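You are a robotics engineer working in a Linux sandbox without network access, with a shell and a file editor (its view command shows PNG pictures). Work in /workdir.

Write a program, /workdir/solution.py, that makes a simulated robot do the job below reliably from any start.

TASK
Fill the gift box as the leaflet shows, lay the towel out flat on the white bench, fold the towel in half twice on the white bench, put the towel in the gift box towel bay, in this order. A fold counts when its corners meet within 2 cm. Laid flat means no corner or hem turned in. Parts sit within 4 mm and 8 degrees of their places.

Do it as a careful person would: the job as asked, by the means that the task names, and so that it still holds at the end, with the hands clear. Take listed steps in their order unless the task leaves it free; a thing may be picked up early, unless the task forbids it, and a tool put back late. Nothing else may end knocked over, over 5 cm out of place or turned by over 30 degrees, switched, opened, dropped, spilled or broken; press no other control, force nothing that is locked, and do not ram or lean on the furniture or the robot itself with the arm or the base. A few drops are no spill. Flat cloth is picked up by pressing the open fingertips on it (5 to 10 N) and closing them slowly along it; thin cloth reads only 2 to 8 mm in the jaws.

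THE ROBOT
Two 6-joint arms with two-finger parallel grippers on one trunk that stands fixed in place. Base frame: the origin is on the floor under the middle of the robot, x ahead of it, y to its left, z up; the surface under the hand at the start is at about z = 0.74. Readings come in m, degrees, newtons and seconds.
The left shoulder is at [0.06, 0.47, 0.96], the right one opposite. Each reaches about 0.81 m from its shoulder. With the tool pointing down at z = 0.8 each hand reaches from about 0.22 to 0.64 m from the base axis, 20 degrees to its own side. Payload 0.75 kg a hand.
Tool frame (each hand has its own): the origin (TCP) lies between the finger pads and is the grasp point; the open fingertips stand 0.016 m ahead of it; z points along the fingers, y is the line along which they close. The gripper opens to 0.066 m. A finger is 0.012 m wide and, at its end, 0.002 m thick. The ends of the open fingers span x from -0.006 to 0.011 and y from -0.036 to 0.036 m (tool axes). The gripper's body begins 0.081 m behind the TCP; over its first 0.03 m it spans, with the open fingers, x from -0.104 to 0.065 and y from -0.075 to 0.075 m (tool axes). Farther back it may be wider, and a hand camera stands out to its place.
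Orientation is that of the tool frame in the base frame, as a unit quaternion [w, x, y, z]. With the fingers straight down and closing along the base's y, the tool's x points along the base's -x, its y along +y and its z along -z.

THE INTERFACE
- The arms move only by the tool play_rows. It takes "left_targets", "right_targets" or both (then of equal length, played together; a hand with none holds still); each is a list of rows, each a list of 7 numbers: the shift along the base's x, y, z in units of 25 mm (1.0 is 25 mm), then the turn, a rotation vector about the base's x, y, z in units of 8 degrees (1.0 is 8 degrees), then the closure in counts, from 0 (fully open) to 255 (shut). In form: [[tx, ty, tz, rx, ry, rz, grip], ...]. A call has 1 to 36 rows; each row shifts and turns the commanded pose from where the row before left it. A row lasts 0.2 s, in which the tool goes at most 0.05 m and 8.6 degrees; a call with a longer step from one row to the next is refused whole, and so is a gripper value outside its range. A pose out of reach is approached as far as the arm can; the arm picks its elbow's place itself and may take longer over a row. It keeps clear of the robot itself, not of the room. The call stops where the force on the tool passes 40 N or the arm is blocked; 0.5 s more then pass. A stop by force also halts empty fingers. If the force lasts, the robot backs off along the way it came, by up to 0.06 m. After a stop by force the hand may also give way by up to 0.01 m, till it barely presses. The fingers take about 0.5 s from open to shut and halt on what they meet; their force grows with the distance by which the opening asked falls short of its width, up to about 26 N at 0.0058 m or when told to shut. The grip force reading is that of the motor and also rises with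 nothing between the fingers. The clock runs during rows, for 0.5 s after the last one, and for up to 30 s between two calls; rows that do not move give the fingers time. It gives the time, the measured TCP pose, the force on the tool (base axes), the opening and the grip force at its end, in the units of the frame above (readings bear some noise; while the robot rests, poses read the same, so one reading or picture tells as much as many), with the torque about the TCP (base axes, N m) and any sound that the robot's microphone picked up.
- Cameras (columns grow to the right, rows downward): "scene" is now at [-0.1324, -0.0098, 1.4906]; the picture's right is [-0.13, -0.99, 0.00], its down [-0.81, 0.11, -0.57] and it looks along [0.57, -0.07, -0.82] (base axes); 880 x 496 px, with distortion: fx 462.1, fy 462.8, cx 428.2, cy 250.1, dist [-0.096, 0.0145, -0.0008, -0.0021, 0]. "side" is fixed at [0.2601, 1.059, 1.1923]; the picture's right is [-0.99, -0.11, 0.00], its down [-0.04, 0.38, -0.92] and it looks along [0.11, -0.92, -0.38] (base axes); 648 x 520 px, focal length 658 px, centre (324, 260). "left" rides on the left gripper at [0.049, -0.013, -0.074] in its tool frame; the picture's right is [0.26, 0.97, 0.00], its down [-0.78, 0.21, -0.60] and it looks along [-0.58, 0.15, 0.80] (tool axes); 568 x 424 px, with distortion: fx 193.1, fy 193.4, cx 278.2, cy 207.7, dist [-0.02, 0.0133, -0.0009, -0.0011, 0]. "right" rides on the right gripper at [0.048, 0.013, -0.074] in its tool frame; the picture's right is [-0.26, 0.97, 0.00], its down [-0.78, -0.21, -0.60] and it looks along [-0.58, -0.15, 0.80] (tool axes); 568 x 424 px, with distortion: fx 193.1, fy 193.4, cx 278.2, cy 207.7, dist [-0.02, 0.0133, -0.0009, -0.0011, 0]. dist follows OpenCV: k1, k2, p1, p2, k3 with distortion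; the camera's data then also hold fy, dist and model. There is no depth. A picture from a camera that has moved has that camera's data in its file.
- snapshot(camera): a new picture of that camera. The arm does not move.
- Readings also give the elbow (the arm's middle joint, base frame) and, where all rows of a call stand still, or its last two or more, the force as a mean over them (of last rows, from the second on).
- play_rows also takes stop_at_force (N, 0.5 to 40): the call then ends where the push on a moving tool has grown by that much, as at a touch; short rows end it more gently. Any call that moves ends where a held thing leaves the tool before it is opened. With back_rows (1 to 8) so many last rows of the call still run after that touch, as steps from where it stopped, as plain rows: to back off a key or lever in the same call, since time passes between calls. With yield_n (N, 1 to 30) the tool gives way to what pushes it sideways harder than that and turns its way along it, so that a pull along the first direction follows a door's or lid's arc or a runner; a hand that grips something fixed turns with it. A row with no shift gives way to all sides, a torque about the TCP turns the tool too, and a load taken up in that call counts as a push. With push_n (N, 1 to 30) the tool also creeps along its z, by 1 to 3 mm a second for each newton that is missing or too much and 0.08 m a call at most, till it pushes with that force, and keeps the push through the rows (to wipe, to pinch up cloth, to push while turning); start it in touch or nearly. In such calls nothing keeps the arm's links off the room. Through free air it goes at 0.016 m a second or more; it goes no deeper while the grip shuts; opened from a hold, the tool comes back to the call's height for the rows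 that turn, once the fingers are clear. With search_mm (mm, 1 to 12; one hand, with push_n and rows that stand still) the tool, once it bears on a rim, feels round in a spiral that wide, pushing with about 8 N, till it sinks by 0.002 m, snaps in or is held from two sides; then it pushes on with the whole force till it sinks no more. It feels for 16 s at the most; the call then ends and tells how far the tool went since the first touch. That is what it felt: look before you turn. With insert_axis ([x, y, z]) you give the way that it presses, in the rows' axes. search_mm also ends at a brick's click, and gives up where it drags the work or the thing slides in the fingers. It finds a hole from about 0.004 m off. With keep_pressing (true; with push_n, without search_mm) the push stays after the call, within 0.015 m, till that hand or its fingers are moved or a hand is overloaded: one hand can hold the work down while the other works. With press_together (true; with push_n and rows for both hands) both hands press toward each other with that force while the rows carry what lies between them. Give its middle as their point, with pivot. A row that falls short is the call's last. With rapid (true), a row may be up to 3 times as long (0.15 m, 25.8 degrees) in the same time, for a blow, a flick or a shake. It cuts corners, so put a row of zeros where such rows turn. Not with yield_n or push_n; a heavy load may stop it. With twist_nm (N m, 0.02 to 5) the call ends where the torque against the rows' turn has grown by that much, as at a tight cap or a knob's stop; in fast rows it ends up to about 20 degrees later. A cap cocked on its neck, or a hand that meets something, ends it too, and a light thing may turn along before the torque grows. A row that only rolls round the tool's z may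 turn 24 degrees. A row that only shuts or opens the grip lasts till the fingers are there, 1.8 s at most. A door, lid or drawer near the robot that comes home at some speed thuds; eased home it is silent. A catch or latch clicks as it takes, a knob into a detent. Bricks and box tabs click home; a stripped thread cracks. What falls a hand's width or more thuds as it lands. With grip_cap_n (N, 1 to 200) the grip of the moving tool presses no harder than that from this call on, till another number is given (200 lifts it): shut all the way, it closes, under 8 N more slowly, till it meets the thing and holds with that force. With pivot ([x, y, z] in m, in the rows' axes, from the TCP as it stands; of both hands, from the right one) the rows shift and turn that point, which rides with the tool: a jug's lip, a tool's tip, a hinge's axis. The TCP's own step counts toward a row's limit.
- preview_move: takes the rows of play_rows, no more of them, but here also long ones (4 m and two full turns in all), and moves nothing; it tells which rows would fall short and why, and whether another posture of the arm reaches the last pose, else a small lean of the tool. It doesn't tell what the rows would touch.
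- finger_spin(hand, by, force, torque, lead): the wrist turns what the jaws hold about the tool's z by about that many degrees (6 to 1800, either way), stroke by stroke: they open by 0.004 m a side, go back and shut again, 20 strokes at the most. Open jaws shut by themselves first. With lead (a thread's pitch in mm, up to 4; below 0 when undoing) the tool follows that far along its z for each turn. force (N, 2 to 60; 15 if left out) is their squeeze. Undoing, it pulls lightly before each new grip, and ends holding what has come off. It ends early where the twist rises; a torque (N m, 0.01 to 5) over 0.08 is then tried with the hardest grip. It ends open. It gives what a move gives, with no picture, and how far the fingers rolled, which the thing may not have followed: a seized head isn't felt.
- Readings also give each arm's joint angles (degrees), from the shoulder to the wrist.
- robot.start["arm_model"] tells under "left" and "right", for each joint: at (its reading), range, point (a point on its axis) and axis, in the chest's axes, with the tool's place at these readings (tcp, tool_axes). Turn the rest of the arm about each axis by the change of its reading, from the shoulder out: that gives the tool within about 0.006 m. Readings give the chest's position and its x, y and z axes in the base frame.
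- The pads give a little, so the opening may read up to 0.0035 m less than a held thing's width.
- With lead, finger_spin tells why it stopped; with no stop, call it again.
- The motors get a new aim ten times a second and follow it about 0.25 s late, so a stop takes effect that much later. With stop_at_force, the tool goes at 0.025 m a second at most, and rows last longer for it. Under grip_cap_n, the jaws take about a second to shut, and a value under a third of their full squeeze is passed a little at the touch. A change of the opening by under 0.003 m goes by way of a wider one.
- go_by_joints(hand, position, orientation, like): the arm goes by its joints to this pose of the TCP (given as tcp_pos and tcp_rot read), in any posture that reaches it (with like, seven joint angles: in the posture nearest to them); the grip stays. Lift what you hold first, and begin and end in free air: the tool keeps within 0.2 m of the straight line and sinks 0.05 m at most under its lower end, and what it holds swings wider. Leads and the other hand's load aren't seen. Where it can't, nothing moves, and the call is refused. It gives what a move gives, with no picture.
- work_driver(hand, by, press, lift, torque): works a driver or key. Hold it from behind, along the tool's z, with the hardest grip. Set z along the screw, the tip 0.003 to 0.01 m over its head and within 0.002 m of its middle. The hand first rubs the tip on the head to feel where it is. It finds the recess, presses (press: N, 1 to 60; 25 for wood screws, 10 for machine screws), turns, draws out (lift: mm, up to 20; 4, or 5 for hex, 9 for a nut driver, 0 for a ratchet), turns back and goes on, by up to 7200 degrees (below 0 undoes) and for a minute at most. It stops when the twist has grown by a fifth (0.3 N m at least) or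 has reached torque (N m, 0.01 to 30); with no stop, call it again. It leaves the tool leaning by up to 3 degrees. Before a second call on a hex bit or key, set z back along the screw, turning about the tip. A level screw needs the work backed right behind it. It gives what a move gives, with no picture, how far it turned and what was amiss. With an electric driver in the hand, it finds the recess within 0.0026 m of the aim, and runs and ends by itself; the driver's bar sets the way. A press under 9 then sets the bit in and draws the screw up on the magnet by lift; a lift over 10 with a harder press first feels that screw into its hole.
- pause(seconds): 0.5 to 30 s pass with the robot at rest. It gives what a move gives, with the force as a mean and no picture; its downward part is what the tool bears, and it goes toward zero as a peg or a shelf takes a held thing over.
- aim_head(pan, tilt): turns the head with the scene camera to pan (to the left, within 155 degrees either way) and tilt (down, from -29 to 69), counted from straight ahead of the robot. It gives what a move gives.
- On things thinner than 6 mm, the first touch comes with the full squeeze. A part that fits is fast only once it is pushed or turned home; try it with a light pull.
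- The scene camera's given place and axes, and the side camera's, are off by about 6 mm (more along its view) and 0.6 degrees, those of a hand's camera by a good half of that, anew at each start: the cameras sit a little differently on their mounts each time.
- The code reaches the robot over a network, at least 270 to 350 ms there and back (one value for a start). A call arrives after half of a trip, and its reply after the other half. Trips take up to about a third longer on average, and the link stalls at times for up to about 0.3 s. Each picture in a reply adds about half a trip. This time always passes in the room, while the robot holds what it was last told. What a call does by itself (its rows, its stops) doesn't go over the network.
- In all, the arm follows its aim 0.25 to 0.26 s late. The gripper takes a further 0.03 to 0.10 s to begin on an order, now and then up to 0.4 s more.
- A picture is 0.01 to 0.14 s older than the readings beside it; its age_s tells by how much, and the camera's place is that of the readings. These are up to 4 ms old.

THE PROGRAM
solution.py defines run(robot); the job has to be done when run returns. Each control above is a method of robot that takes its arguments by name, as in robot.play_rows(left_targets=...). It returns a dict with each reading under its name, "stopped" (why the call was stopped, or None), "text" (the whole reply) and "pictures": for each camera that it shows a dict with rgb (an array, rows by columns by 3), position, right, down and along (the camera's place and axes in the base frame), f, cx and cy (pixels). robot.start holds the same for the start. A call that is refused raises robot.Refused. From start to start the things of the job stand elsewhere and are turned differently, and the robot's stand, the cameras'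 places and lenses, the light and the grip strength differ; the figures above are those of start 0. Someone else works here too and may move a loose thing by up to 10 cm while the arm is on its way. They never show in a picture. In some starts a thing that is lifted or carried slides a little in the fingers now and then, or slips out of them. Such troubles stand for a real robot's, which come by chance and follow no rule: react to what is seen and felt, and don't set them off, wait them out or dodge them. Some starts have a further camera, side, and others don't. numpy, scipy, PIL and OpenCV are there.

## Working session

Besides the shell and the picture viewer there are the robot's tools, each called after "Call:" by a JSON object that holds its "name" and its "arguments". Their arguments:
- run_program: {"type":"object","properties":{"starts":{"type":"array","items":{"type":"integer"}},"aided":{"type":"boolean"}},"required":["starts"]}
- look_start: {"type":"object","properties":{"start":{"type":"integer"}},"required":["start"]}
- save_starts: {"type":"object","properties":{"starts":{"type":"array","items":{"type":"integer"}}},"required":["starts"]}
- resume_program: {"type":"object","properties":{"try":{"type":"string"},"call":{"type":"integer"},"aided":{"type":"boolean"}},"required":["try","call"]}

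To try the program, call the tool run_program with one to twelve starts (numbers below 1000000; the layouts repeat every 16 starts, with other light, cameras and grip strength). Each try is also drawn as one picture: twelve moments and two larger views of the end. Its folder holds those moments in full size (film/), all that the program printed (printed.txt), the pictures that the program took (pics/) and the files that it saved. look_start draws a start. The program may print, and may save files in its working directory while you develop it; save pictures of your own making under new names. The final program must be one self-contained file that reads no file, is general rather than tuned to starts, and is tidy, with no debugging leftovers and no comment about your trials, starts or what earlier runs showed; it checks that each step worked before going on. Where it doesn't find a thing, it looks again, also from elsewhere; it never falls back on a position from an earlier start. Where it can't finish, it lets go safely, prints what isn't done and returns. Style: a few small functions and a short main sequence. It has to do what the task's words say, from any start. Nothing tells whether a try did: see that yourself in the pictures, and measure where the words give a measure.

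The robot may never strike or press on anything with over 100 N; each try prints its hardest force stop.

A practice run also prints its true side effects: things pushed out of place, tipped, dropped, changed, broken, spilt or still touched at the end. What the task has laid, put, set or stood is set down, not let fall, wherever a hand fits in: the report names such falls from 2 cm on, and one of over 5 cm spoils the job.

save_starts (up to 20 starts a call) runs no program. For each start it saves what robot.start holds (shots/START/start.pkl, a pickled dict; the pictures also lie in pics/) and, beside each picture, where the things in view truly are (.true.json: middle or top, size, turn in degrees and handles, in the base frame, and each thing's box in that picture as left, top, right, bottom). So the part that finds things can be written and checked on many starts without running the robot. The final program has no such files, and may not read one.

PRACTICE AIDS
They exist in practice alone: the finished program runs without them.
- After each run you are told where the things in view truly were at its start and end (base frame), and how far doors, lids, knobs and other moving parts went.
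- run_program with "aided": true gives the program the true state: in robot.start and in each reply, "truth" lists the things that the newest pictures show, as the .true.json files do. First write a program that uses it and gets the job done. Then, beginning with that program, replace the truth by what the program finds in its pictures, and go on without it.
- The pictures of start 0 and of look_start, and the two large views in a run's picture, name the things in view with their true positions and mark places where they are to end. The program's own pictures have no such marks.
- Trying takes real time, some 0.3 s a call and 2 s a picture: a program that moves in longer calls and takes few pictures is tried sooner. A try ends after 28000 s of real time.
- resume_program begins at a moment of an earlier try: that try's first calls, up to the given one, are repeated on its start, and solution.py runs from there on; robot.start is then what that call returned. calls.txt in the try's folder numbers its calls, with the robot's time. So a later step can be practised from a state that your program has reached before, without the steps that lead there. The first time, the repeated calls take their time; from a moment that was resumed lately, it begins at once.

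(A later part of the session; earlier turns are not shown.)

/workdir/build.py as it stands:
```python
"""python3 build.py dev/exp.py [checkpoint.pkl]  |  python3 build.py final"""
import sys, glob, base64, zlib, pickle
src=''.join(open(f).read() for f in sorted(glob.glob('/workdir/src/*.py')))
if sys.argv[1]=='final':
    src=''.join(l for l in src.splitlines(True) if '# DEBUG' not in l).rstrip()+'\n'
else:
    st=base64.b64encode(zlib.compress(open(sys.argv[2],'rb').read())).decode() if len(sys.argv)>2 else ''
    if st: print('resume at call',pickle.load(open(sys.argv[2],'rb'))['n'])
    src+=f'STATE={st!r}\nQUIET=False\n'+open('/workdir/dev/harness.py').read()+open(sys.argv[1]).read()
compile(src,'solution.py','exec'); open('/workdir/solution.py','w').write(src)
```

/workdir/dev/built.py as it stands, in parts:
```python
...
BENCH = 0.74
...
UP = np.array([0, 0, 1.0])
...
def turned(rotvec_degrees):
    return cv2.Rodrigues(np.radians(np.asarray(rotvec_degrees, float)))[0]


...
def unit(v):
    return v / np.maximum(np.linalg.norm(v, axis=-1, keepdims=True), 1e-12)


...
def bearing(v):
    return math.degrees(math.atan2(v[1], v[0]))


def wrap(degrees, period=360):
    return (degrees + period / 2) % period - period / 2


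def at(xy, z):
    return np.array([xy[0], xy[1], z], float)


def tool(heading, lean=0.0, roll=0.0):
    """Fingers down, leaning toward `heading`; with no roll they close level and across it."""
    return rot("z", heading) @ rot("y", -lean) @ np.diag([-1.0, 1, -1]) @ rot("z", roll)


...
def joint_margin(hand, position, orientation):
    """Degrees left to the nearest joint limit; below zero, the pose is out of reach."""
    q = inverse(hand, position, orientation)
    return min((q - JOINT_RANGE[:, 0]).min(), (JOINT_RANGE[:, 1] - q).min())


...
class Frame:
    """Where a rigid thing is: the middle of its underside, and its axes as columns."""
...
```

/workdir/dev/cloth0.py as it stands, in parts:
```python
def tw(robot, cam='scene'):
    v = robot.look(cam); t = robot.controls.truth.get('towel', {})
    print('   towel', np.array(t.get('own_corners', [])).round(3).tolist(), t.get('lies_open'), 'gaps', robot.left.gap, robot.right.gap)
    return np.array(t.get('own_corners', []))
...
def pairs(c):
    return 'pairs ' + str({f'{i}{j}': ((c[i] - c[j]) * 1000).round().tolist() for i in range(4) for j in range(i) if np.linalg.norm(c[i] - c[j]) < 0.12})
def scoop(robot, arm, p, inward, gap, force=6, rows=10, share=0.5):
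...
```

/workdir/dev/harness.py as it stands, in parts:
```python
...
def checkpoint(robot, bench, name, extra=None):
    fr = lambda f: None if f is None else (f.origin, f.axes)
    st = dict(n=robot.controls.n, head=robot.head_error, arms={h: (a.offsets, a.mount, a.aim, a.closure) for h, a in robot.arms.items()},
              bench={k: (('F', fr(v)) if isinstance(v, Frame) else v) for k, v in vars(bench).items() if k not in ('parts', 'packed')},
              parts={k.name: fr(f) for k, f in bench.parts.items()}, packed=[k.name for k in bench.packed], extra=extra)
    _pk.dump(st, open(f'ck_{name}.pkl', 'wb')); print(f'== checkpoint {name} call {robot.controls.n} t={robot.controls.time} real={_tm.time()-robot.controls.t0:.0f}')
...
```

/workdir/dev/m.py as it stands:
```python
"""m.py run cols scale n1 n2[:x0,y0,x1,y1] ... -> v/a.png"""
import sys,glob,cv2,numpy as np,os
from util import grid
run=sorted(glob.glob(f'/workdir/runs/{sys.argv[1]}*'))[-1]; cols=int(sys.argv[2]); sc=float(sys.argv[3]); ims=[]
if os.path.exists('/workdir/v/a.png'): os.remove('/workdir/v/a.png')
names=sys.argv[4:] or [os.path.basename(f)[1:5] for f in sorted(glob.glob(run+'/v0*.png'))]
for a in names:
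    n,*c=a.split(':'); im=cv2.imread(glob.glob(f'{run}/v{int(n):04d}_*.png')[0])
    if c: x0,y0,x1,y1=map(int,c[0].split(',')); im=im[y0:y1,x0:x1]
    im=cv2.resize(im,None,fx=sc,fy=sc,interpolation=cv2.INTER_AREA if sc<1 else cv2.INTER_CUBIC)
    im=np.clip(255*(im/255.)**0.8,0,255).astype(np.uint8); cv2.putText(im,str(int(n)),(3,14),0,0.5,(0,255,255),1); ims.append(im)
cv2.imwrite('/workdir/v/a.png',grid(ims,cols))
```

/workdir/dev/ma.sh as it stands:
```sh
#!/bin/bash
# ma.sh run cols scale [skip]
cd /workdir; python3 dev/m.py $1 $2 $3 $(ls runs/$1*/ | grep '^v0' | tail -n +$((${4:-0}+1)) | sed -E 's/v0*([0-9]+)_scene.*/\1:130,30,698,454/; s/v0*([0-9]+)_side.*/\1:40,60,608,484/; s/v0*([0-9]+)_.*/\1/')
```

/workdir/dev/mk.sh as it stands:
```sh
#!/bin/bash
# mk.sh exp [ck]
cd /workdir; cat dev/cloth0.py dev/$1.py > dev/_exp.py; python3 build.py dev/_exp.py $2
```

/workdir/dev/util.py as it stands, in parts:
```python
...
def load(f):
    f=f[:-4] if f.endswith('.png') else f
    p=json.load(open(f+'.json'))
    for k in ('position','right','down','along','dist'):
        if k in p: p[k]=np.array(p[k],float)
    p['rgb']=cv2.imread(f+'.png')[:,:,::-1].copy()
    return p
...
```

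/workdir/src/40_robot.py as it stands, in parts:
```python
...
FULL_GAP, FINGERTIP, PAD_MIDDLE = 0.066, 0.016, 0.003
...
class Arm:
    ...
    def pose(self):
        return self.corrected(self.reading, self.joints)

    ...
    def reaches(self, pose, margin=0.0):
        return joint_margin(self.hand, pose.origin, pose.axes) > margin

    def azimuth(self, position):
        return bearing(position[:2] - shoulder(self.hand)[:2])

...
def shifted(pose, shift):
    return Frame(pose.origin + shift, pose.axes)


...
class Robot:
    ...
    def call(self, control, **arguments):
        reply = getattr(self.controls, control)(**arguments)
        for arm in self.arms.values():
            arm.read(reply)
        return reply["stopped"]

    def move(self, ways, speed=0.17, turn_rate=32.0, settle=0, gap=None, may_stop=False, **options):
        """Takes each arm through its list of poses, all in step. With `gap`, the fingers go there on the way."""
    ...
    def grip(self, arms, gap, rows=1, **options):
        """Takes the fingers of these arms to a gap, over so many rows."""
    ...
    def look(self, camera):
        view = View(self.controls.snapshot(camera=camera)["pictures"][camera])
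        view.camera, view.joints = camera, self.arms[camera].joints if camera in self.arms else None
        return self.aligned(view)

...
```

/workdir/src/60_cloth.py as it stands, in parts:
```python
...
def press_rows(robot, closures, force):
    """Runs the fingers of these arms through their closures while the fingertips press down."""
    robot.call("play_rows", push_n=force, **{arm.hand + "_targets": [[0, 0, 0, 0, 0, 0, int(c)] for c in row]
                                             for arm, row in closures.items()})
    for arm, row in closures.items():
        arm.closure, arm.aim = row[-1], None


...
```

Call:
{"name": "resume_program", "arguments": {"try": "027_start0", "call": 246, "aided": true}}

```text
start 0: the program ran to its end; ended at 551 s after 24 calls; force stops 0; side effects: gift tray was pushed out of place; picture: runs/029_start0/film.png
truly, at the start (base frame, m): gift box middle [0.45, -0.369, 0.758], turned -173.0 degrees; shampoo bottle middle [0.556, 0.012, 0.781], turned -158.0 degrees; body wash bottle middle [0.474, -0.049, 0.781], turned 112.0 degrees; lotion bottle middle [0.564, -0.171, 0.781], turned 162.0 degrees; bath oil bottle middle [0.348, 0.114, 0.781], turned 98.0 degrees; bath salt jar middle [0.326, -0.02, 0.766], turned -52.0 degrees; hand cream jar middle [0.459, -0.162, 0.763], turned -168.0 degrees; candle tin middle [0.445, 0.122, 0.761], turned -161.0 degrees; towel middle [0.457, 0.279, 0.773], its own corners [[0.359, 0.289, 0.747], [0.447, 0.339, 0.747], [0.6, 0.235, 0.757], [0.488, 0.351, 0.798]], 23% lying open; white bench top [0.59, -0.08, 0.74], turned -90.0 degrees; gift box towel bay top [0.519, -0.36, 0.744], turned -173.0 degrees; towel tray middle [0.476, 0.334, 0.751], turned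 -75.0 degrees
truly, at the end (base frame, m): gift box middle [0.451, -0.366, 0.758], turned -173.0 degrees; shampoo bottle middle [0.335, -0.476, 0.785], turned -163.0 degrees; body wash bottle middle [0.325, -0.414, 0.785], turned 78.0 degrees; lotion bottle middle [0.319, -0.353, 0.785], turned -154.0 degrees; bath oil bottle middle [0.311, -0.29, 0.785], turned 69.0 degrees; bath salt jar middle [0.399, -0.459, 0.77], turned -110.0 degrees; hand cream jar middle [0.388, -0.374, 0.767], turned 170.0 degrees; candle tin middle [0.379, -0.291, 0.765], turned -69.0 degrees; towel middle [0.346, 0.14, 0.746], its own corners [[0.404, 0.355, 0.743], [0.391, 0.357, 0.75], [0.404, -0.073, 0.75], [0.412, -0.067, 0.751]], 51% lying open; white bench top [0.59, -0.08, 0.74], turned -90.0 degrees; towel tray middle [0.76, 0.386, 0.751], turned -90.0 degrees
   scoop 0.0086 [-2.16 -1.82  4.68]
   [251 side]
   [253 left]
   towel [[0.399, 0.345, 0.743], [0.386, 0.328, 0.802], [0.399, -0.094, 0.749], [0.408, -0.089, 0.749]] 0.51 gaps 0.0026 0.0397
   [254 side]
   [258 side]
   towel [[0.403, 0.344, 0.743], [0.394, 0.345, 0.751], [0.401, -0.092, 0.749], [0.409, -0.087, 0.749]] 0.51 gaps 0.0296 0.0397
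   scoop 0.0029 [ 0.36 -0.33  4.19]
   [263 side]
   [265 left]
   towel [[0.404, 0.363, 0.743], [0.395, 0.343, 0.808], [0.404, -0.073, 0.75], [0.412, -0.067, 0.751]] 0.5 gaps 0.0027 0.0397
   [266 side]
   [270 side]
   towel [[0.404, 0.355, 0.743], [0.391, 0.357, 0.75], [0.404, -0.073, 0.75], [0.412, -0.067, 0.751]] 0.51 gaps 0.0442 0.0397
end t=550.6 real=168
```

```bash
cd /workdir; python3 dev/m.py 029 4 1.7 $(ls runs/029*/ | grep '^v0' | sed -E 's/v0*([0-9]+)_side.*/\1:260,240,420,400/; s/v0*([0-9]+)_left.*/\1:190,100,350,260/')
```

```text
(no output)
```

View /workdir/v/a.png

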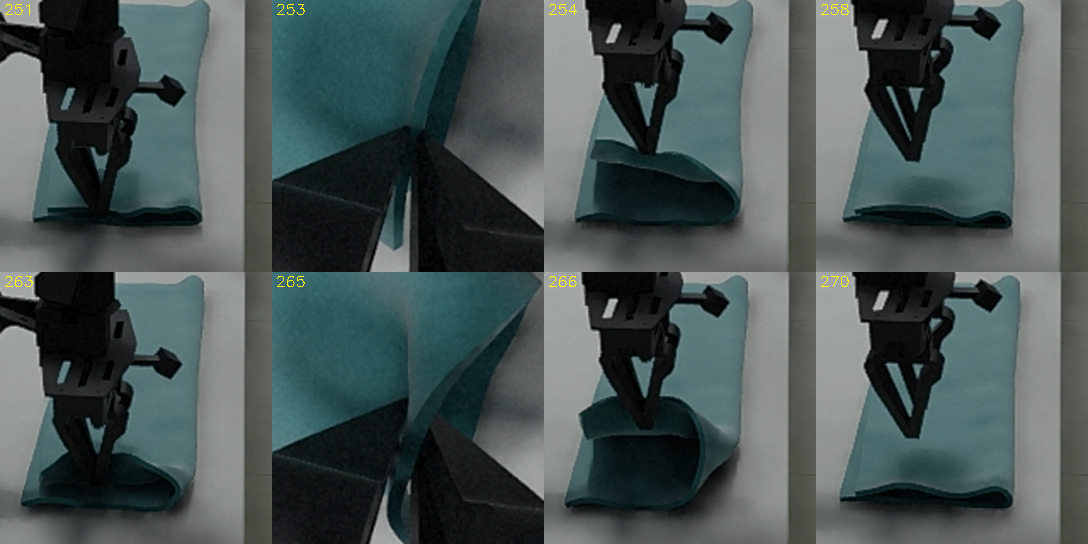

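```bash
cd /workdir && cat >> dev/cloth0.py <<'E'
def hem_pose(arm, hem, inward, d, out, tilt, lean=0, z=0.0015, flip=False):
    inward = at(inward, 0); h = bearing(inward)
    h = min((h + 90, h - 90), key=lambda a: abs(wrap(a - arm.azimuth(np.array(hem)))))
    axes = turned(tilt * np.cross(inward, UP)) @ tool(h, lean)
    return Frame(at(np.array(hem) + inward[:2] * (d - out) / 2, BENCH + z) - axes @ [PAD_MIDDLE, 0, FINGERTIP], axes)
E
cat > dev/e_f4.py <<'E'
def experiment(robot, bench, extra):
    L, R = robot.left, robot.right
    c = np.array([[0.262, 0.341], [0.513, 0.326], [0.478, -0.108], [0.243, -0.074]])
    for along, d, out, tilt, force in ((0.018, 0.02, 0.01, 6, 5), (0.03, 0.02, 0.01, 0, 5), (0.018, 0.03, 0.01, 5, 5), (0.025, 0.02, 0.01, 12, 5), (0.02, 0.013, 0.01, 7, 5)):
        hem = c[1, :2] + [0, -along] + [0.0015, -0.003]
        p = hem_pose(L, hem, [-1, 0], d, out, tilt)
        robot.move({L: [shifted(p, 0.05 * UP), shifted(p, 0.025 * UP)]}, gap=d + out)
        scoop(robot, L, p, [-1, 0, 0], d + out, force=force, rows=8)
        robot.move({L: [shifted(L.pose, [-0.005, 0, 0.03])]}, speed=0.06, may_stop=True)
        print('TEST', along, d, out, tilt, force, '->', L.gap)
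        tw(robot, 'side')
        robot.move({L: [shifted(p, [-0.008, 0, 0.008])]}, speed=0.06, may_stop=True)
        robot.grip([L], 0.04)
        robot.move({L: [shifted(p, [0, 0, 0.04])]}, speed=0.08, may_stop=True)
        c = tw(robot, 'side')
E
dev/mk.sh e_f4 runs/026_start0/ck_flat.pkl; python3 - <<'E'
import sys; sys.path.insert(0,'/workdir/dev')
import json,numpy as np,glob
for i in range(16):
    f=glob.glob(f'/workdir/shots/{i}/pics/*scene.true.json')
    if not f: continue
    T={t['name']:t for t in json.load(open(f[0]))['things']}
    b=T['gift box']; a=np.radians(b['yaw']); R=np.array([[np.cos(a),-np.sin(a)],[np.sin(a),np.cos(a)]])
    cs=np.array(b['centre'][:2])+np.array([[1,1],[1,-1],[-1,-1],[-1,1]])*[.165,.133]@R.T
    cs=cs[np.argsort(-cs[:,1])[:2]]
    w=T.get('white bench',{}); top=w.get('top') or w.get('centre')
    bay=T.get('gift box towel bay',{})
    print(i,'front',round(top[0]-0.345,3),'left',round(top[1]+0.595,3),'box left corners',cs.round(2).tolist(),'yaw',b['yaw'],'bay',bay.get('top',[0,0])[:2],'tray',T['towel tray']['centre'][:2],T['towel tray']['yaw'], 'leaflet',T.get('leaflet',{}).get('centre',[0,0])[:2])
E
```

```text
resume at call 232
0 front 0.245 left 0.515 box left corners [[0.6, -0.22], [0.27, -0.26]] yaw -173.0 bay [0.519, -0.36] tray [0.476, 0.334] -75.0 leaflet [0, 0]
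1 front 0.245 left 0.515 box left corners [[0.57, -0.21], [0.31, -0.21]] yaw -90.0 bay [0.439, -0.302] tray [0.537, 0.355] -102.0 leaflet [0, 0]Traceback (most recent call last):
  File "<stdin>", line 12, in <module>
KeyError: 'towel tray'
```

Call:
{"name": "resume_program", "arguments": {"try": "026_start0", "call": 232, "aided": true}}

```text
start 0: the program ran to its end; ended at 552 s after 50 calls; force stops 0; side effects: gift tray was pushed out of place; picture: runs/030_start0/film.png
truly, at the start (base frame, m): gift box middle [0.45, -0.369, 0.758], turned -173.0 degrees; shampoo bottle middle [0.556, 0.012, 0.781], turned -158.0 degrees; body wash bottle middle [0.474, -0.049, 0.781], turned 112.0 degrees; lotion bottle middle [0.564, -0.171, 0.781], turned 162.0 degrees; bath oil bottle middle [0.348, 0.114, 0.781], turned 98.0 degrees; bath salt jar middle [0.326, -0.02, 0.766], turned -52.0 degrees; hand cream jar middle [0.459, -0.162, 0.763], turned -168.0 degrees; candle tin middle [0.445, 0.122, 0.761], turned -161.0 degrees; towel middle [0.457, 0.279, 0.773], its own corners [[0.359, 0.289, 0.747], [0.447, 0.339, 0.747], [0.6, 0.235, 0.757], [0.488, 0.351, 0.798]], 23% lying open; white bench top [0.59, -0.08, 0.74], turned -90.0 degrees; gift box towel bay top [0.519, -0.36, 0.744], turned -173.0 degrees; towel tray middle [0.476, 0.334, 0.751], turned -75.0 degrees
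truly, at the end (base frame, m): gift box middle [0.451, -0.366, 0.758], turned -173.0 degrees; shampoo bottle middle [0.335, -0.476, 0.785], turned -163.0 degrees; body wash bottle middle [0.325, -0.414, 0.785], turned 78.0 degrees; lotion bottle middle [0.319, -0.353, 0.785], turned -154.0 degrees; bath oil bottle middle [0.311, -0.29, 0.785], turned 69.0 degrees; bath salt jar middle [0.399, -0.459, 0.77], turned -110.0 degrees; hand cream jar middle [0.388, -0.374, 0.767], turned 170.0 degrees; candle tin middle [0.379, -0.291, 0.765], turned -69.0 degrees; towel middle [0.383, 0.13, 0.743], its own corners [[0.27, 0.352, 0.748], [0.517, 0.337, 0.752], [0.498, -0.09, 0.743], [0.242, -0.075, 0.743]], 98% lying open; white bench top [0.59, -0.08, 0.74], turned -90.0 degrees; gift box towel bay top [0.52, -0.357, 0.744], turned -173.0 degrees; towel tray middle [0.76, 0.386, 0.751], turned -90.0 degrees
   scoop 0.0082 [-2.62 -1.75  4.78]
TEST 0.018 0.02 0.01 6 5 -> 0.0029
   [238 side]
   towel [[0.278, 0.351, 0.748], [0.489, 0.323, 0.757], [0.487, -0.103, 0.743], [0.24, -0.073, 0.743]] 0.96 gaps 0.0029 0.0403
   [242 side]
   towel [[0.276, 0.351, 0.748], [0.516, 0.324, 0.743], [0.49, -0.101, 0.743], [0.24, -0.074, 0.743]] 0.97 gaps 0.0398 0.0403
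   scoop 0.0042 [-3.96 -1.61  4.14]
TEST 0.03 0.02 0.01 0 5 -> 0.0035
   [248 side]
   towel [[0.277, 0.352, 0.748], [0.492, 0.313, 0.785], [0.49, -0.1, 0.743], [0.24, -0.074, 0.743]] 0.97 gaps 0.0035 0.0403
   [252 side]
   towel [[0.277, 0.352, 0.748], [0.524, 0.324, 0.743], [0.49, -0.1, 0.743], [0.24, -0.074, 0.743]] 0.98 gaps 0.0405 0.0403
   scoop 0.0066 [-10.47   1.13   4.32]
TEST 0.018 0.03 0.01 5 5 -> 0.0026
   [258 side]
   towel [[0.275, 0.352, 0.748], [0.487, 0.318, 0.76], [0.493, -0.097, 0.743], [0.24, -0.074, 0.743]] 0.97 gaps 0.0026 0.0403
   [262 side]
   towel [[0.274, 0.352, 0.748], [0.521, 0.333, 0.743], [0.494, -0.096, 0.743], [0.24, -0.074, 0.743]] 0.99 gaps 0.0397 0.0403
   scoop 0.0026 [-5.77 -1.2   4.41]
TEST 0.025 0.02 0.01 12 5 -> 0.0026
   [268 side]
   towel [[0.276, 0.353, 0.748], [0.503, 0.331, 0.773], [0.494, -0.096, 0.743], [0.24, -0.074, 0.743]] 0.98 gaps 0.0026 0.0403
   [272 side]
   towel [[0.276, 0.353, 0.748], [0.523, 0.333, 0.744], [0.494, -0.096, 0.743], [0.24, -0.074, 0.743]] 0.99 gaps 0.0406 0.0403
   scoop 0.0074 [-6.62  0.58  3.7 ]
TEST 0.02 0.013 0.01 7 5 -> 0.0026
   [278 side]
   towel [[0.27, 0.352, 0.748], [0.5, 0.335, 0.766], [0.498, -0.09, 0.743], [0.242, -0.075, 0.743]] 0.98 gaps 0.0026 0.0403
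   [282 side]
   towel [[0.27, 0.352, 0.748], [0.517, 0.337, 0.752], [0.498, -0.09, 0.743], [0.242, -0.075, 0.743]] 0.98 gaps 0.0406 0.0403
end t=551.5 real=241
```

```bash
cd /workdir; python3 dev/m.py 030 5 1.5 $(ls runs/030*/ | grep '^v0' | sed -E 's/v0*([0-9]+)_side.*/\1:160,260,320,400/; s/v0*([0-9]+)_left.*/\1:190,100,350,260/')
```

```text
(no output)
```

View /workdir/v/a.png

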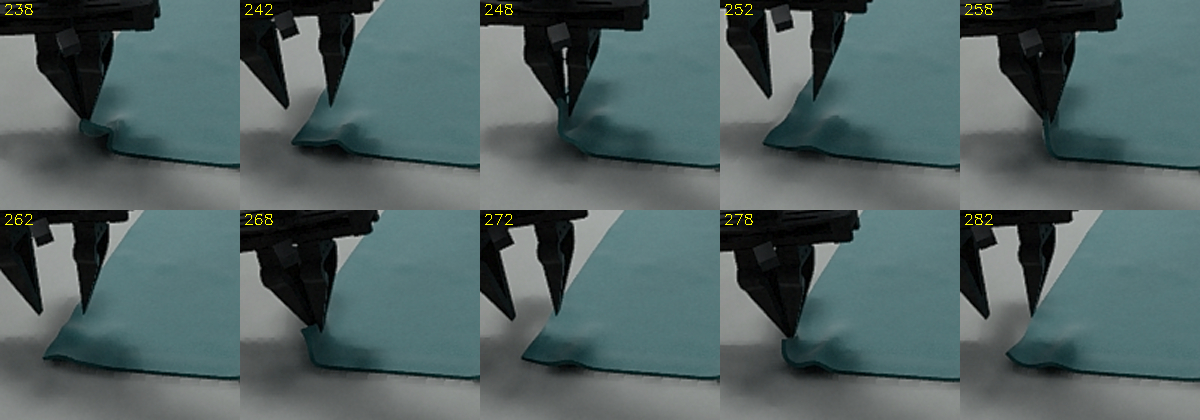

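```bash
cd /workdir && cat >> dev/cloth0.py <<'E'
def scoop2(robot, P, inward, gap, force=5, rows=8, share=0.5):
    robot.move({a: [shifted(p, 0.014 * UP), shifted(p, 0.006 * UP)] for a, p in P.items()}, speed=0.05, may_stop=True)
    press_rows(robot, {a: [a.closure] * 5 for a in P}, force)
    T = {}
    for a in P:
        step = at(inward[a], 0) * gap * share / rows / 0.025
        T[a.hand + '_targets'] = [[*step, 0, 0, 0, int(c)] for c in np.linspace(a.closure, 255, rows + 1)[1:]] + [[0] * 6 + [255]] * 2
        a.closure, a.aim = 255, None
    robot.call('play_rows', push_n=force, **T)
    print('   scoop', [(a.gap, (a.pose.origin - p.origin) * 1000) for a, p in P.items()])
def arch(arm, a, b, inward, height, tilt0, tilt1, lean0=0, lean1=0, z1=0.008):
    way = []
    for s in np.linspace(0.1, 1, 10):
        u = (1 - math.cos(math.pi * s)) / 2; u = 0.5 * u + 0.5 * s
        way.append(hem_pose(arm, a + u * (b - a), inward, 0, 0, tilt0 + s * (tilt1 - tilt0), lean0 + s * (lean1 - lean0), 0.003 + s * (z1 - 0.003) + height * math.sin(math.pi * s)))
    return way
OFF = np.array([0.0015, -0.003])
E
cat > dev/e_f5.py <<'E'
def experiment(robot, bench, extra):
    L, R = robot.left, robot.right
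    c = np.array([[0.262, 0.341], [0.513, 0.326], [0.478, -0.108], [0.243, -0.074]]) + OFF
    far = {L: c[1] + 0.025 * unit(c[2] - c[1]), R: c[2] + 0.025 * unit(c[1] - c[2])}
    near = {L: c[0] + 0.025 * unit(c[3] - c[0]), R: c[3] + 0.025 * unit(c[0] - c[3])}
    inward = {L: unit(c[0] - c[1]), R: unit(c[3] - c[2])}
    lean = {L: 0, R: 12}
    P = {a: hem_pose(a, far[a], inward[a], 0.02, 0.01, 12, lean[a]) for a in far}
    print([joint_margin(a.hand, p.origin, p.axes) for a, p in P.items()])
    if not R.reaches(P[R]): lean[R] = 25; P[R] = hem_pose(R, far[R], inward[R], 0.02, 0.01, 12, 25)
    robot.move({a: [shifted(p, 0.07 * UP), shifted(p, 0.025 * UP)] for a, p in P.items()}, gap=0.03)
    scoop2(robot, P, inward, 0.03)
    ways = {a: arch(a, far[a] + 0.017 * inward[a], near[a] - 0.014 * inward[a], inward[a], 0.075, 12, -5, lean[a], 10) for a in P}
    robot.move(ways, speed=0.1, settle=1)
    c = tw(robot); robot.look('side'); print(pairs(c))
    robot.grip([L, R], 0.045, rows=3)
    robot.move({L: [shifted(L.pose, [0, 0, 0.04]), shifted(L.pose, [0, 0.13, 0.1])], R: [shifted(R.pose, [0, 0, 0.04]), shifted(R.pose, [0, -0.13, 0.15])]})
    c = tw(robot); robot.look('side'); print(pairs(c))
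    checkpoint(robot, bench, 'fold1', extra)
    c = c[:, :2] + OFF
    a, b = (c[0] + c[1]) / 2, (c[2] + c[3]) / 2
    u = unit(b - a); n = np.array([-u[1], u[0]]) * np.sign(-u[1])
    a, b = a + 0.055 * n, b + 0.055 * n
    p = hem_pose(L, a, u, 0.022, 0.012, 20)
    robot.move({L: [shifted(p, 0.07 * UP), shifted(p, 0.025 * UP)]}, gap=0.034)
    scoop2(robot, {L: p}, {L: u}, 0.034)
    robot.look('side')
    way = arch(L, a + 0.019 * u, b - 0.016 * u, u, 0.12, 20, 20, 0, 15, 0.014)
    robot.move({L: way[:5]}, speed=0.1)
    tw(robot, 'side')
    robot.move({L: way[5:]}, speed=0.1, settle=1)
    c = tw(robot); print(pairs(c))
    robot.grip([L], 0.045, rows=3)
    robot.move({L: [shifted(L.pose, [0, 0, 0.05]), shifted(L.pose, [0, 0.4, 0.2])]})
    c = tw(robot); robot.look('side'); print(pairs(c))
    checkpoint(robot, bench, 'fold2', extra)
E
dev/mk.sh e_f5 runs/026_start0/ck_flat.pkl; cat > dev/layouts.py <<'E'
import json,numpy as np,glob
for i in range(16):
    T={}
    for f in glob.glob(f'/workdir/shots/{i}/pics/*.true.json')+glob.glob(f'/workdir/runs/003_start{i}/pics/*.true.json'):
        T.update({t['name']:t for t in json.load(open(f))['things']})
    b=T['gift box']; a=np.radians(b['yaw']); R=np.array([[np.cos(a),-np.sin(a)],[np.sin(a),np.cos(a)]])
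    cs=np.array(b['centre'][:2])+np.array([[1,1],[1,-1],[-1,-1],[-1,1]])*[.165,.133]@R.T
    cs=cs[np.argsort(-cs[:,1])[:2]]
    w=T.get('white bench',{}); top=w.get('top') or w.get('centre')
    bay=np.array(b['centre'][:2])+R@[-.07,0]; tr=T.get('towel tray',{})
    print(i,'front',round(top[0]-0.345,3),'left',round(top[1]+0.595,3),'box',cs.round(2).tolist(),'yaw',b['yaw'],'bay',bay.round(2),'tray',tr.get('centre',[0,0])[:2],tr.get('yaw'))
E
python3 dev/layouts.py
```

```text
resume at call 232
0 front 0.245 left 0.515 box [[0.6, -0.22], [0.27, -0.26]] yaw -173.0 bay [ 0.52 -0.36] tray [0.476, 0.334] -75.0
1 front 0.245 left 0.515 box [[0.57, -0.21], [0.31, -0.21]] yaw -90.0 bay [ 0.44 -0.3 ] tray [0.537, 0.355] -102.0
2 front 0.195 left 0.565 box [[0.33, -0.21], [0.59, -0.25]] yaw -99.0 bay [ 0.45 -0.32] tray [0, 0] None
3 front 0.245 left 0.615 box [[0.68, -0.21], [0.35, -0.25]] yaw -174.0 bay [ 0.6  -0.35] tray [0.439, 0.439] -112.0
4 front 0.295 left 0.565 box [[0.44, -0.08], [0.75, -0.19]] yaw -20.0 bay [ 0.49 -0.24] tray [0.495, 0.35] -102.0
5 front 0.245 left 0.615 box [[0.6, -0.12], [0.29, -0.23]] yaw 21.0 bay [ 0.43 -0.33] tray [0.507, 0.41] -83.0
6 front 0.245 left 0.715 box [[0.59, -0.12], [0.33, -0.2]] yaw 106.0 bay [ 0.52 -0.39] tray [0.479, 0.483] -96.0
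7 front 0.245 left 0.665 box [[0.55, -0.09], [0.28, -0.1]] yaw -89.0 bay [ 0.42 -0.19] tray [0.453, 0.45] -75.0
8 front 0.245 left 0.565 box [[0.36, -0.23], [0.67, -0.33]] yaw -18.0 bay [ 0.4  -0.38] tray [0, 0] None
9 front 0.245 left 0.665 box [[0.43, -0.06], [0.66, -0.19]] yaw -119.0 bay [ 0.5  -0.21] tray [0.423, 0.477] -71.0
10 front 0.195 left 0.465 box [[0.3, -0.26], [0.62, -0.29]] yaw 175.0 bay [ 0.52 -0.41] tray [0.421, 0.268] -78.0
11 front 0.195 left 0.465 box [[0.31, -0.38], [0.64, -0.4]] yaw 176.0 bay [ 0.54 -0.52] tray [0.411, 0.288] -85.0
12 front 0.245 left 0.515 box [[0.49, -0.23], [0.27, -0.37]] yaw 123.0 bay [ 0.51 -0.49] tray [0.528, 0.32] -107.0
13 front 0.245 left 0.565 box [[0.6, -0.21], [0.29, -0.31]] yaw -161.0 bay [ 0.56 -0.36] tray [0.482, 0.356] -86.0
14 front 0.295 left 0.665 box [[0.42, -0.11], [0.73, -0.21]] yaw -18.0 bay [ 0.46 -0.26] tray [0.502, 0.478] -96.0
15 front 0.295 left 0.665 box [[0.68, -0.1], [0.36, -0.13]] yaw -174.0 bay [ 0.6  -0.24] tray [0, 0] None
```

Call:
{"name": "resume_program", "arguments": {"try": "026_start0", "call": 232, "aided": true}}

```text
start 0: the program ran to its end; ended at 521 s after 24 calls; force stops 1, the hardest at 45 N; side effects: gift tray was pushed out of place; picture: runs/031_start0/film.png
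truly, at the start (base frame, m): gift box middle [0.45, -0.369, 0.758], turned -173.0 degrees; shampoo bottle middle [0.556, 0.012, 0.781], turned -158.0 degrees; body wash bottle middle [0.474, -0.049, 0.781], turned 112.0 degrees; lotion bottle middle [0.564, -0.171, 0.781], turned 162.0 degrees; bath oil bottle middle [0.348, 0.114, 0.781], turned 98.0 degrees; bath salt jar middle [0.326, -0.02, 0.766], turned -52.0 degrees; hand cream jar middle [0.459, -0.162, 0.763], turned -168.0 degrees; candle tin middle [0.445, 0.122, 0.761], turned -161.0 degrees; towel middle [0.457, 0.279, 0.773], its own corners [[0.359, 0.289, 0.747], [0.447, 0.339, 0.747], [0.6, 0.235, 0.757], [0.488, 0.351, 0.798]], 23% lying open; white bench top [0.59, -0.08, 0.74], turned -90.0 degrees; gift box towel bay top [0.519, -0.36, 0.744], turned -173.0 degrees; towel tray middle [0.476, 0.334, 0.751], turned -75.0 degrees
truly, at the end (base frame, m): gift box middle [0.451, -0.366, 0.758], turned -173.0 degrees; shampoo bottle middle [0.335, -0.476, 0.785], turned -163.0 degrees; body wash bottle middle [0.325, -0.414, 0.785], turned 78.0 degrees; lotion bottle middle [0.319, -0.353, 0.785], turned -154.0 degrees; bath oil bottle middle [0.311, -0.29, 0.785], turned 69.0 degrees; bath salt jar middle [0.399, -0.459, 0.77], turned -110.0 degrees; hand cream jar middle [0.388, -0.374, 0.767], turned 170.0 degrees; candle tin middle [0.379, -0.291, 0.765], turned -69.0 degrees; towel middle [0.303, 0.003, 0.752], its own corners [[0.239, -0.093, 0.75], [0.276, -0.105, 0.756], [0.264, -0.101, 0.752], [0.231, -0.105, 0.733]], 29% lying open; white bench top [0.59, -0.08, 0.74], turned -90.0 degrees; gift box towel bay top [0.52, -0.357, 0.744], turned -173.0 degrees
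[np.float64(17.99370736275681), np.float64(8.504800987982875)]
   scoop [(0.007, array([-5.39,  1.92,  5.05])), (0.0062, array([1.23, 1.94, 7.5 ]))]
   [238 scene]
   towel [[0.232, 0.342, 0.749], [0.274, 0.322, 0.764], [0.251, -0.064, 0.761], [0.218, -0.073, 0.719]] 0.56 gaps 0.0032 0.003
   [239 side]
pairs {'10': [42.0, -20.0, 15.0], '32': [-33.0, -9.0, -42.0]}
   [242 scene]
   towel [[0.233, 0.344, 0.748], [0.275, 0.338, 0.761], [0.258, -0.08, 0.757], [0.229, -0.084, 0.728]] 0.57 gaps 0.0448 0.045
   [243 side]
pairs {'10': [42.0, -6.0, 13.0], '32': [-29.0, -4.0, -29.0]}
== checkpoint fold1 call 243 t=491.5 real=77
   [call 245 stopped: stopped in row 3 (left hand): the force on the tool passed its limit at 45 N (the readings ]
   scoop [(0.0043, array([ -3.47, -13.9 ,   7.08]))]
   [248 side]
   [250 side]
   towel [[0.233, 0.149, 0.856], [0.269, 0.124, 0.875], [0.258, -0.08, 0.757], [0.229, -0.084, 0.728]] 0.37 gaps 0.0043 0.045
   [252 scene]
   towel [[0.236, -0.088, 0.77], [0.278, -0.081, 0.775], [0.267, -0.109, 0.756], [0.231, -0.114, 0.736]] 0.29 gaps 0.0042 0.045
pairs {'10': [42.0, 7.0, 5.0], '20': [31.0, -21.0, -14.0], '21': [-11.0, -28.0, -19.0], '30': [-5.0, -26.0, -34.0], '31': [-47.0, -33.0, -39.0], '32': [-36.0, -5.0, -20.0]}
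   [255 scene]
   towel [[0.239, -0.093, 0.75], [0.276, -0.105, 0.756], [0.264, -0.101, 0.752], [0.231, -0.105, 0.733]] 0.29 gaps 0.0446 0.045
   [256 side]
pairs {'10': [37.0, -12.0, 6.0], '20': [25.0, -8.0, 2.0], '21': [-12.0, 4.0, -4.0], '30': [-8.0, -12.0, -17.0], '31': [-45.0, 0.0, -23.0], '32': [-33.0, -4.0, -19.0]}
== checkpoint fold2 call 256 t=519.2 real=159
end t=519.2 real=159
```

```bash
cd /workdir; python3 dev/m.py 031 4 1.0 $(ls runs/031*/ | grep '^v0' | sed -E 's/v0*([0-9]+)_side.*/\1:150,170,470,410/; s/v0*([0-9]+)_scene.*/\1:200,200,520,440/')
```

```text
(no output)
```

View /workdir/v/a.png

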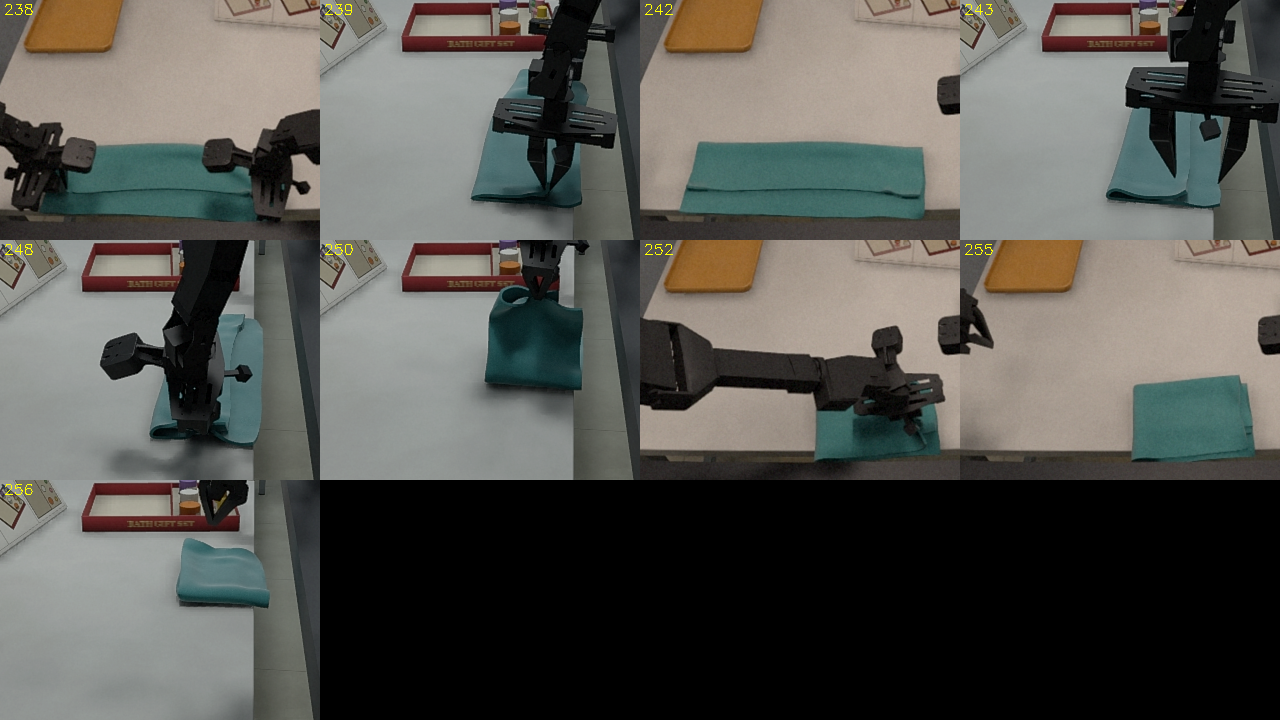

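```bash
cd /workdir && cat >> dev/cloth0.py <<'E'
def hp(arm, xy, z, inward, tilt, lean=None):
    for l in ([lean] if lean is not None else range(0, 46, 3)):
        p = hem_pose(arm, xy, inward, 0, 0, tilt, l, z)
        if arm.reaches(p, 2): break
    return p
E
cat > dev/e_f6.py <<'E'
def experiment(robot, bench, extra):
    L, R = robot.left, robot.right
    c = np.array([[0.262, 0.341], [0.513, 0.326], [0.478, -0.108], [0.243, -0.074]]) + OFF
    c[3, 0] += 0.0; 
    near = {L: c[0] + 0.025 * unit(c[3] - c[0]), R: c[3] + 0.025 * unit(c[0] - c[3])}
    inward = {L: unit(c[1] - c[0]), R: unit(c[2] - c[3])}
    P = {a: hem_pose(a, near[a], inward[a], 0.024, 0.006, 13, 10, 0.003 + 0.015 * math.sin(math.radians(13))) for a in near}
    robot.move({a: [shifted(p, 0.07 * UP), shifted(p, 0.03 * UP)] for a, p in P.items()}, gap=0.03)
    robot.look('left'); robot.look('right')
    scoop2(robot, P, inward, 0.03)
    X = np.array([1.0, 0])
    robot.move({a: [hp(a, near[a] + 0.02 * X, 0.03, X, 13, 10), hp(a, at(near[a], 0)[:2] * [0, 1] + 0.29 * X, 0.105, X, 5, 10)] for a in P}, speed=0.1, settle=1)
    c = tw(robot, 'left'); robot.look('right')
    for back, z in ((0.05, 0.05), (0.025, 0.02), (0.012, 0.009)):
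        c = c[:, :2] + OFF
        far = {L: c[1] + 0.025 * unit(c[2] - c[1]), R: c[2] + 0.025 * unit(c[1] - c[2])}
        robot.move({a: [hp(a, far[a] - back * X, z, X, 0, 15)] for a in P}, speed=0.07, settle=1)
        robot.look('left'); c = tw(robot, 'right')
    print(pairs(c))
    robot.grip([L, R], 0.045, rows=3)
    robot.move({a: [shifted(a.pose, [0, 0, 0.04])] for a in P})
    robot.look('left'); c = tw(robot, 'right'); print(pairs(c))
    robot.move({L: [shifted(L.pose, [0, 0.13, 0.06])], R: [shifted(R.pose, [0, -0.13, 0.11])]})
    c = tw(robot); print(pairs(c))
    checkpoint(robot, bench, 'fold1', (extra, c))
E
dev/mk.sh e_f6 runs/026_start0/ck_flat.pkl
```

```text
resume at call 232
```

Call:
{"name": "resume_program", "arguments": {"try": "026_start0", "call": 232, "aided": true}}

```text
start 0: the program ran to its end; ended at 505 s after 24 calls; force stops 0; side effects: gift tray was pushed out of place; picture: runs/032_start0/film.png
truly, at the start (base frame, m): gift box middle [0.45, -0.369, 0.758], turned -173.0 degrees; shampoo bottle middle [0.556, 0.012, 0.781], turned -158.0 degrees; body wash bottle middle [0.474, -0.049, 0.781], turned 112.0 degrees; lotion bottle middle [0.564, -0.171, 0.781], turned 162.0 degrees; bath oil bottle middle [0.348, 0.114, 0.781], turned 98.0 degrees; bath salt jar middle [0.326, -0.02, 0.766], turned -52.0 degrees; hand cream jar middle [0.459, -0.162, 0.763], turned -168.0 degrees; candle tin middle [0.445, 0.122, 0.761], turned -161.0 degrees; towel middle [0.457, 0.279, 0.773], its own corners [[0.359, 0.289, 0.747], [0.447, 0.339, 0.747], [0.6, 0.235, 0.757], [0.488, 0.351, 0.798]], 23% lying open; white bench top [0.59, -0.08, 0.74], turned -90.0 degrees; gift box towel bay top [0.519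, -0.36, 0.744], turned -173.0 degrees; towel tray middle [0.476, 0.334, 0.751], turned -75.0 degrees
truly, at the end (base frame, m): gift box middle [0.451, -0.366, 0.758], turned -173.0 degrees; shampoo bottle middle [0.335, -0.476, 0.785], turned -163.0 degrees; body wash bottle middle [0.325, -0.414, 0.785], turned 78.0 degrees; lotion bottle middle [0.319, -0.353, 0.785], turned -154.0 degrees; bath oil bottle middle [0.311, -0.29, 0.785], turned 69.0 degrees; bath salt jar middle [0.399, -0.459, 0.77], turned -110.0 degrees; hand cream jar middle [0.388, -0.374, 0.767], turned 170.0 degrees; candle tin middle [0.379, -0.291, 0.765], turned -69.0 degrees; towel middle [0.381, 0.121, 0.743], its own corners [[0.267, 0.343, 0.749], [0.522, 0.32, 0.743], [0.478, -0.105, 0.743], [0.241, -0.074, 0.743]], 97% lying open; white bench top [0.59, -0.08, 0.74], turned -90.0 degrees; gift box towel bay top [0.52, -0.357, 0.744], turned -173.0 degrees; towel tray middle [0.76, 0.386, 0.751], turned -90.0 degrees; leaflet middle [0.797, -0.179, 0.873], turned -98.0 degrees
   [234 left]
   [235 right]
   scoop [(0.0, array([15.56, -2.84,  0.99])), (0.0, array([ 7.23,  0.28, 22.06]))]
   [240 left]
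   towel [[0.268, 0.343, 0.748], [0.513, 0.326, 0.743], [0.478, -0.108, 0.743], [0.243, -0.074, 0.743]] 0.96 gaps 0.0 0.0
   [241 right]
   [243 left]
   [244 right]
   towel [[0.268, 0.343, 0.748], [0.513, 0.326, 0.743], [0.478, -0.108, 0.743], [0.243, -0.074, 0.743]] 0.96 gaps 0.0 0.0
   [246 left]
   [247 right]
   towel [[0.268, 0.343, 0.748], [0.513, 0.326, 0.743], [0.478, -0.108, 0.743], [0.243, -0.074, 0.743]] 0.96 gaps 0.0 0.0
   [249 left]
   [250 right]
   towel [[0.267, 0.343, 0.749], [0.523, 0.325, 0.743], [0.481, -0.106, 0.742], [0.243, -0.074, 0.743]] 0.97 gaps 0.0 0.0
pairs {}
   [253 left]
   [254 right]
   towel [[0.267, 0.343, 0.749], [0.522, 0.32, 0.743], [0.478, -0.105, 0.743], [0.241, -0.074, 0.743]] 0.97 gaps 0.0454 0.045
pairs {}
   [256 scene]
   towel [[0.267, 0.343, 0.749], [0.522, 0.32, 0.743], [0.478, -0.105, 0.743], [0.241, -0.074, 0.743]] 0.97 gaps 0.0454 0.045
pairs {}
== checkpoint fold1 call 256 t=503.8 real=76
end t=503.8 real=76
```

```bash
cd /workdir; dev/ma.sh 032 4 0.55
```

```text
(no output)
```

View /workdir/v/a.png

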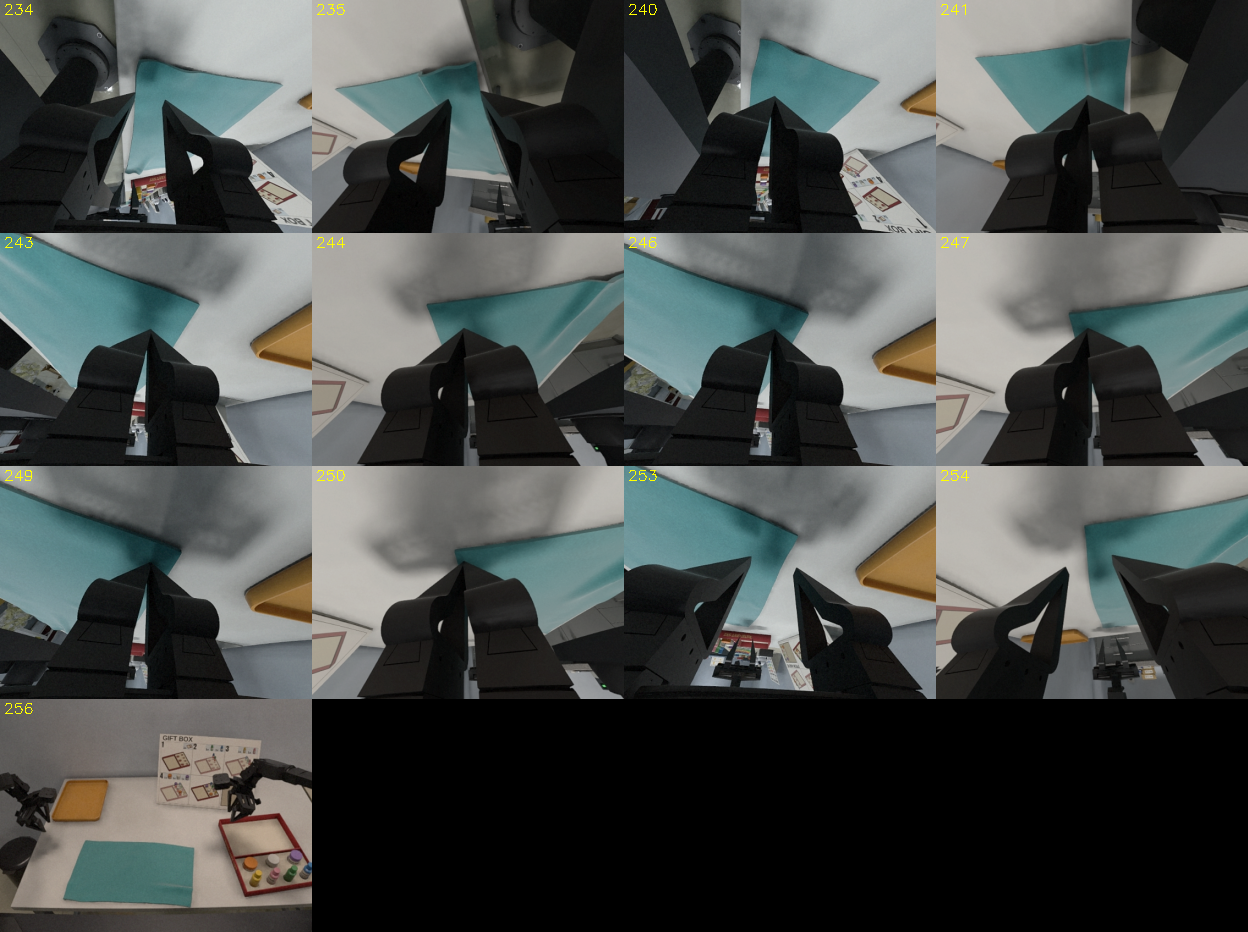

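```bash
cd /workdir && cat > dev/lg.py <<'E'
import sys,pickle,glob,numpy as np
run=sorted(glob.glob(f'/workdir/runs/{sys.argv[1]}*'))[-1]; a,b=int(sys.argv[2]),int(sys.argv[3])
for n,name,args,o in pickle.load(open(run+'/log.pkl','rb')):
    if a<=n<=b and 'time_s' in o:
        s=f"{n} {name} t={o['time_s']} "+str({k:(len(v) if isinstance(v,list) and k.endswith('targets') else v) for k,v in args.items()})
        for h in ('left','right'):
            if h+'_targets' in args: s+=f"\n     {h} {o[h+'_tcp_pos']} F {o[h+'_force']} gap {o[h+'_finger_gap']}"
        print(s, o['stopped'] or '')
        if len(sys.argv)>4: print('     ',[l for l in o['text'].split('\n') if not l.startswith(('left_','right_','chest','head','time_s'))])
E
python3 dev/lg.py 032 236 238 t; python3 dev/lg.py 030 264 267;python3 dev/lg.py 031 234 236; python3 dev/lg.py 031 245 247 t
```

```text
236 play_rows t=477.4 {'left_targets': 4, 'right_targets': 4}
     left [0.2655, 0.3143, 0.7709] F [-2.3, 2.8, 3.2] gap 0.0298
     right [0.2531, -0.0551, 0.7811] F [-3.1, -11.1, 9.0] gap 0.0307 
      ["right hand out of reach, approached as far as the arm can: row 3 (row 3: the arm would meet the robot's body; short by 0.01 m and 0.0 degrees)", "left joints allow a turn about the tool's z of: [100.0, -220.0]", "right joints allow a turn about the tool's z of: [120.0, 0.0]"]
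237 play_rows t=479.5 {'push_n': 5, 'left_targets': 5, 'right_targets': 5}
     left [0.2665, 0.3138, 0.7682] F [-4.1, 3.3, 3.5] gap 0.0298
     right [0.2532, -0.0548, 0.7812] F [-3.2, -9.0, 9.9] gap 0.0307 
      ["left joints allow a turn about the tool's z of: [80.0, -220.0]", "right joints allow a turn about the tool's z of: [120.0, 0.0]"]
238 play_rows t=482.4 {'push_n': 5, 'left_targets': 10, 'right_targets': 10}
     left [0.2817, 0.3107, 0.7616] F [-6.2, 3.8, 4.2] gap 0.0
     right [0.2589, -0.0533, 0.7814] F [-6.3, -7.0, 6.7] gap 0.0 
      ["left joints allow a turn about the tool's z of: [60.0, -230.0]", "right joints allow a turn about the tool's z of: [180.0, -170.0]"]
264 play_rows t=524.1 {'left_targets': 3}
     left [0.5182, 0.3034, 0.7597] F [-12.5, 2.7, 5.5] gap 0.0294 
265 play_rows t=526.2 {'push_n': 5, 'left_targets': 6}
     left [0.5191, 0.3034, 0.7596] F [-0.5, -0.7, 10.6] gap 0.0285 
266 play_rows t=529.1 {'push_n': 5, 'left_targets': 10}
     left [0.5139, 0.3039, 0.7591] F [11.3, -3.6, 8.8] gap 0.0026 
267 play_rows t=530.7 {'left_targets': 4}
     left [0.4976, 0.3056, 0.7755] F [13.1, -4.1, -5.9] gap 0.0026 
234 play_rows t=476.5 {'left_targets': 4, 'right_targets': 4}
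     left [0.5086, 0.3005, 0.7608] F [-12.7, 4.6, 2.7] gap 0.0298
     right [0.483, -0.0873, 0.7643] F [-13.1, -12.2, 5.2] gap 0.0299 
235 play_rows t=478.5 {'push_n': 5, 'left_targets': 5, 'right_targets': 5}
     left [0.5096, 0.3004, 0.7595] F [-5.0, 3.0, 10.1] gap 0.0286
     right [0.4842, -0.0866, 0.7637] F [-16.8, -13.6, 11.2] gap 0.0291 
236 play_rows t=481.5 {'push_n': 5, 'left_targets': 10, 'right_targets': 10}
     left [0.5042, 0.3002, 0.7598] F [10.9, -1.6, 9.2] gap 0.007
     right [0.4825, -0.0831, 0.7644] F [13.0, 5.4, 9.6] gap 0.0062 
245 play_rows t=499.5 {'left_targets': 3}
     left [0.3061, 0.3416, 0.7621] F [-3.8, -0.1, 1.7] gap 0.0334 stopped in row 3 (left hand): the force on the tool passed its limit at 45 N (the readings are from after the stop); the commanded pose is now the measured one
      ["left joints allow a turn about the tool's z of: [140.0, -210.0]", 'stops so far: 1, the hardest at 45 N', 'stopped in row 3 (left hand): the force on the tool passed its limit at 45 N (the readings are from after the stop); the commanded pose is now the measured one']
246 play_rows t=501.4 {'push_n': 5, 'left_targets': 5}
     left [0.3061, 0.3416, 0.7621] F [-2.2, 0.2, 1.6] gap 0.0334 
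      ["left joints allow a turn about the tool's z of: [140.0, -210.0]", 'stops so far: 1, the hardest at 45 N']
247 play_rows t=504.4 {'push_n': 5, 'left_targets': 10}
     left [0.308, 0.3241, 0.7621] F [-0.8, 2.2, 10.1] gap 0.0043 
      ["left joints allow a turn about the tool's z of: [140.0, -210.0]", 'stops so far: 1, the hardest at 45 N']
```

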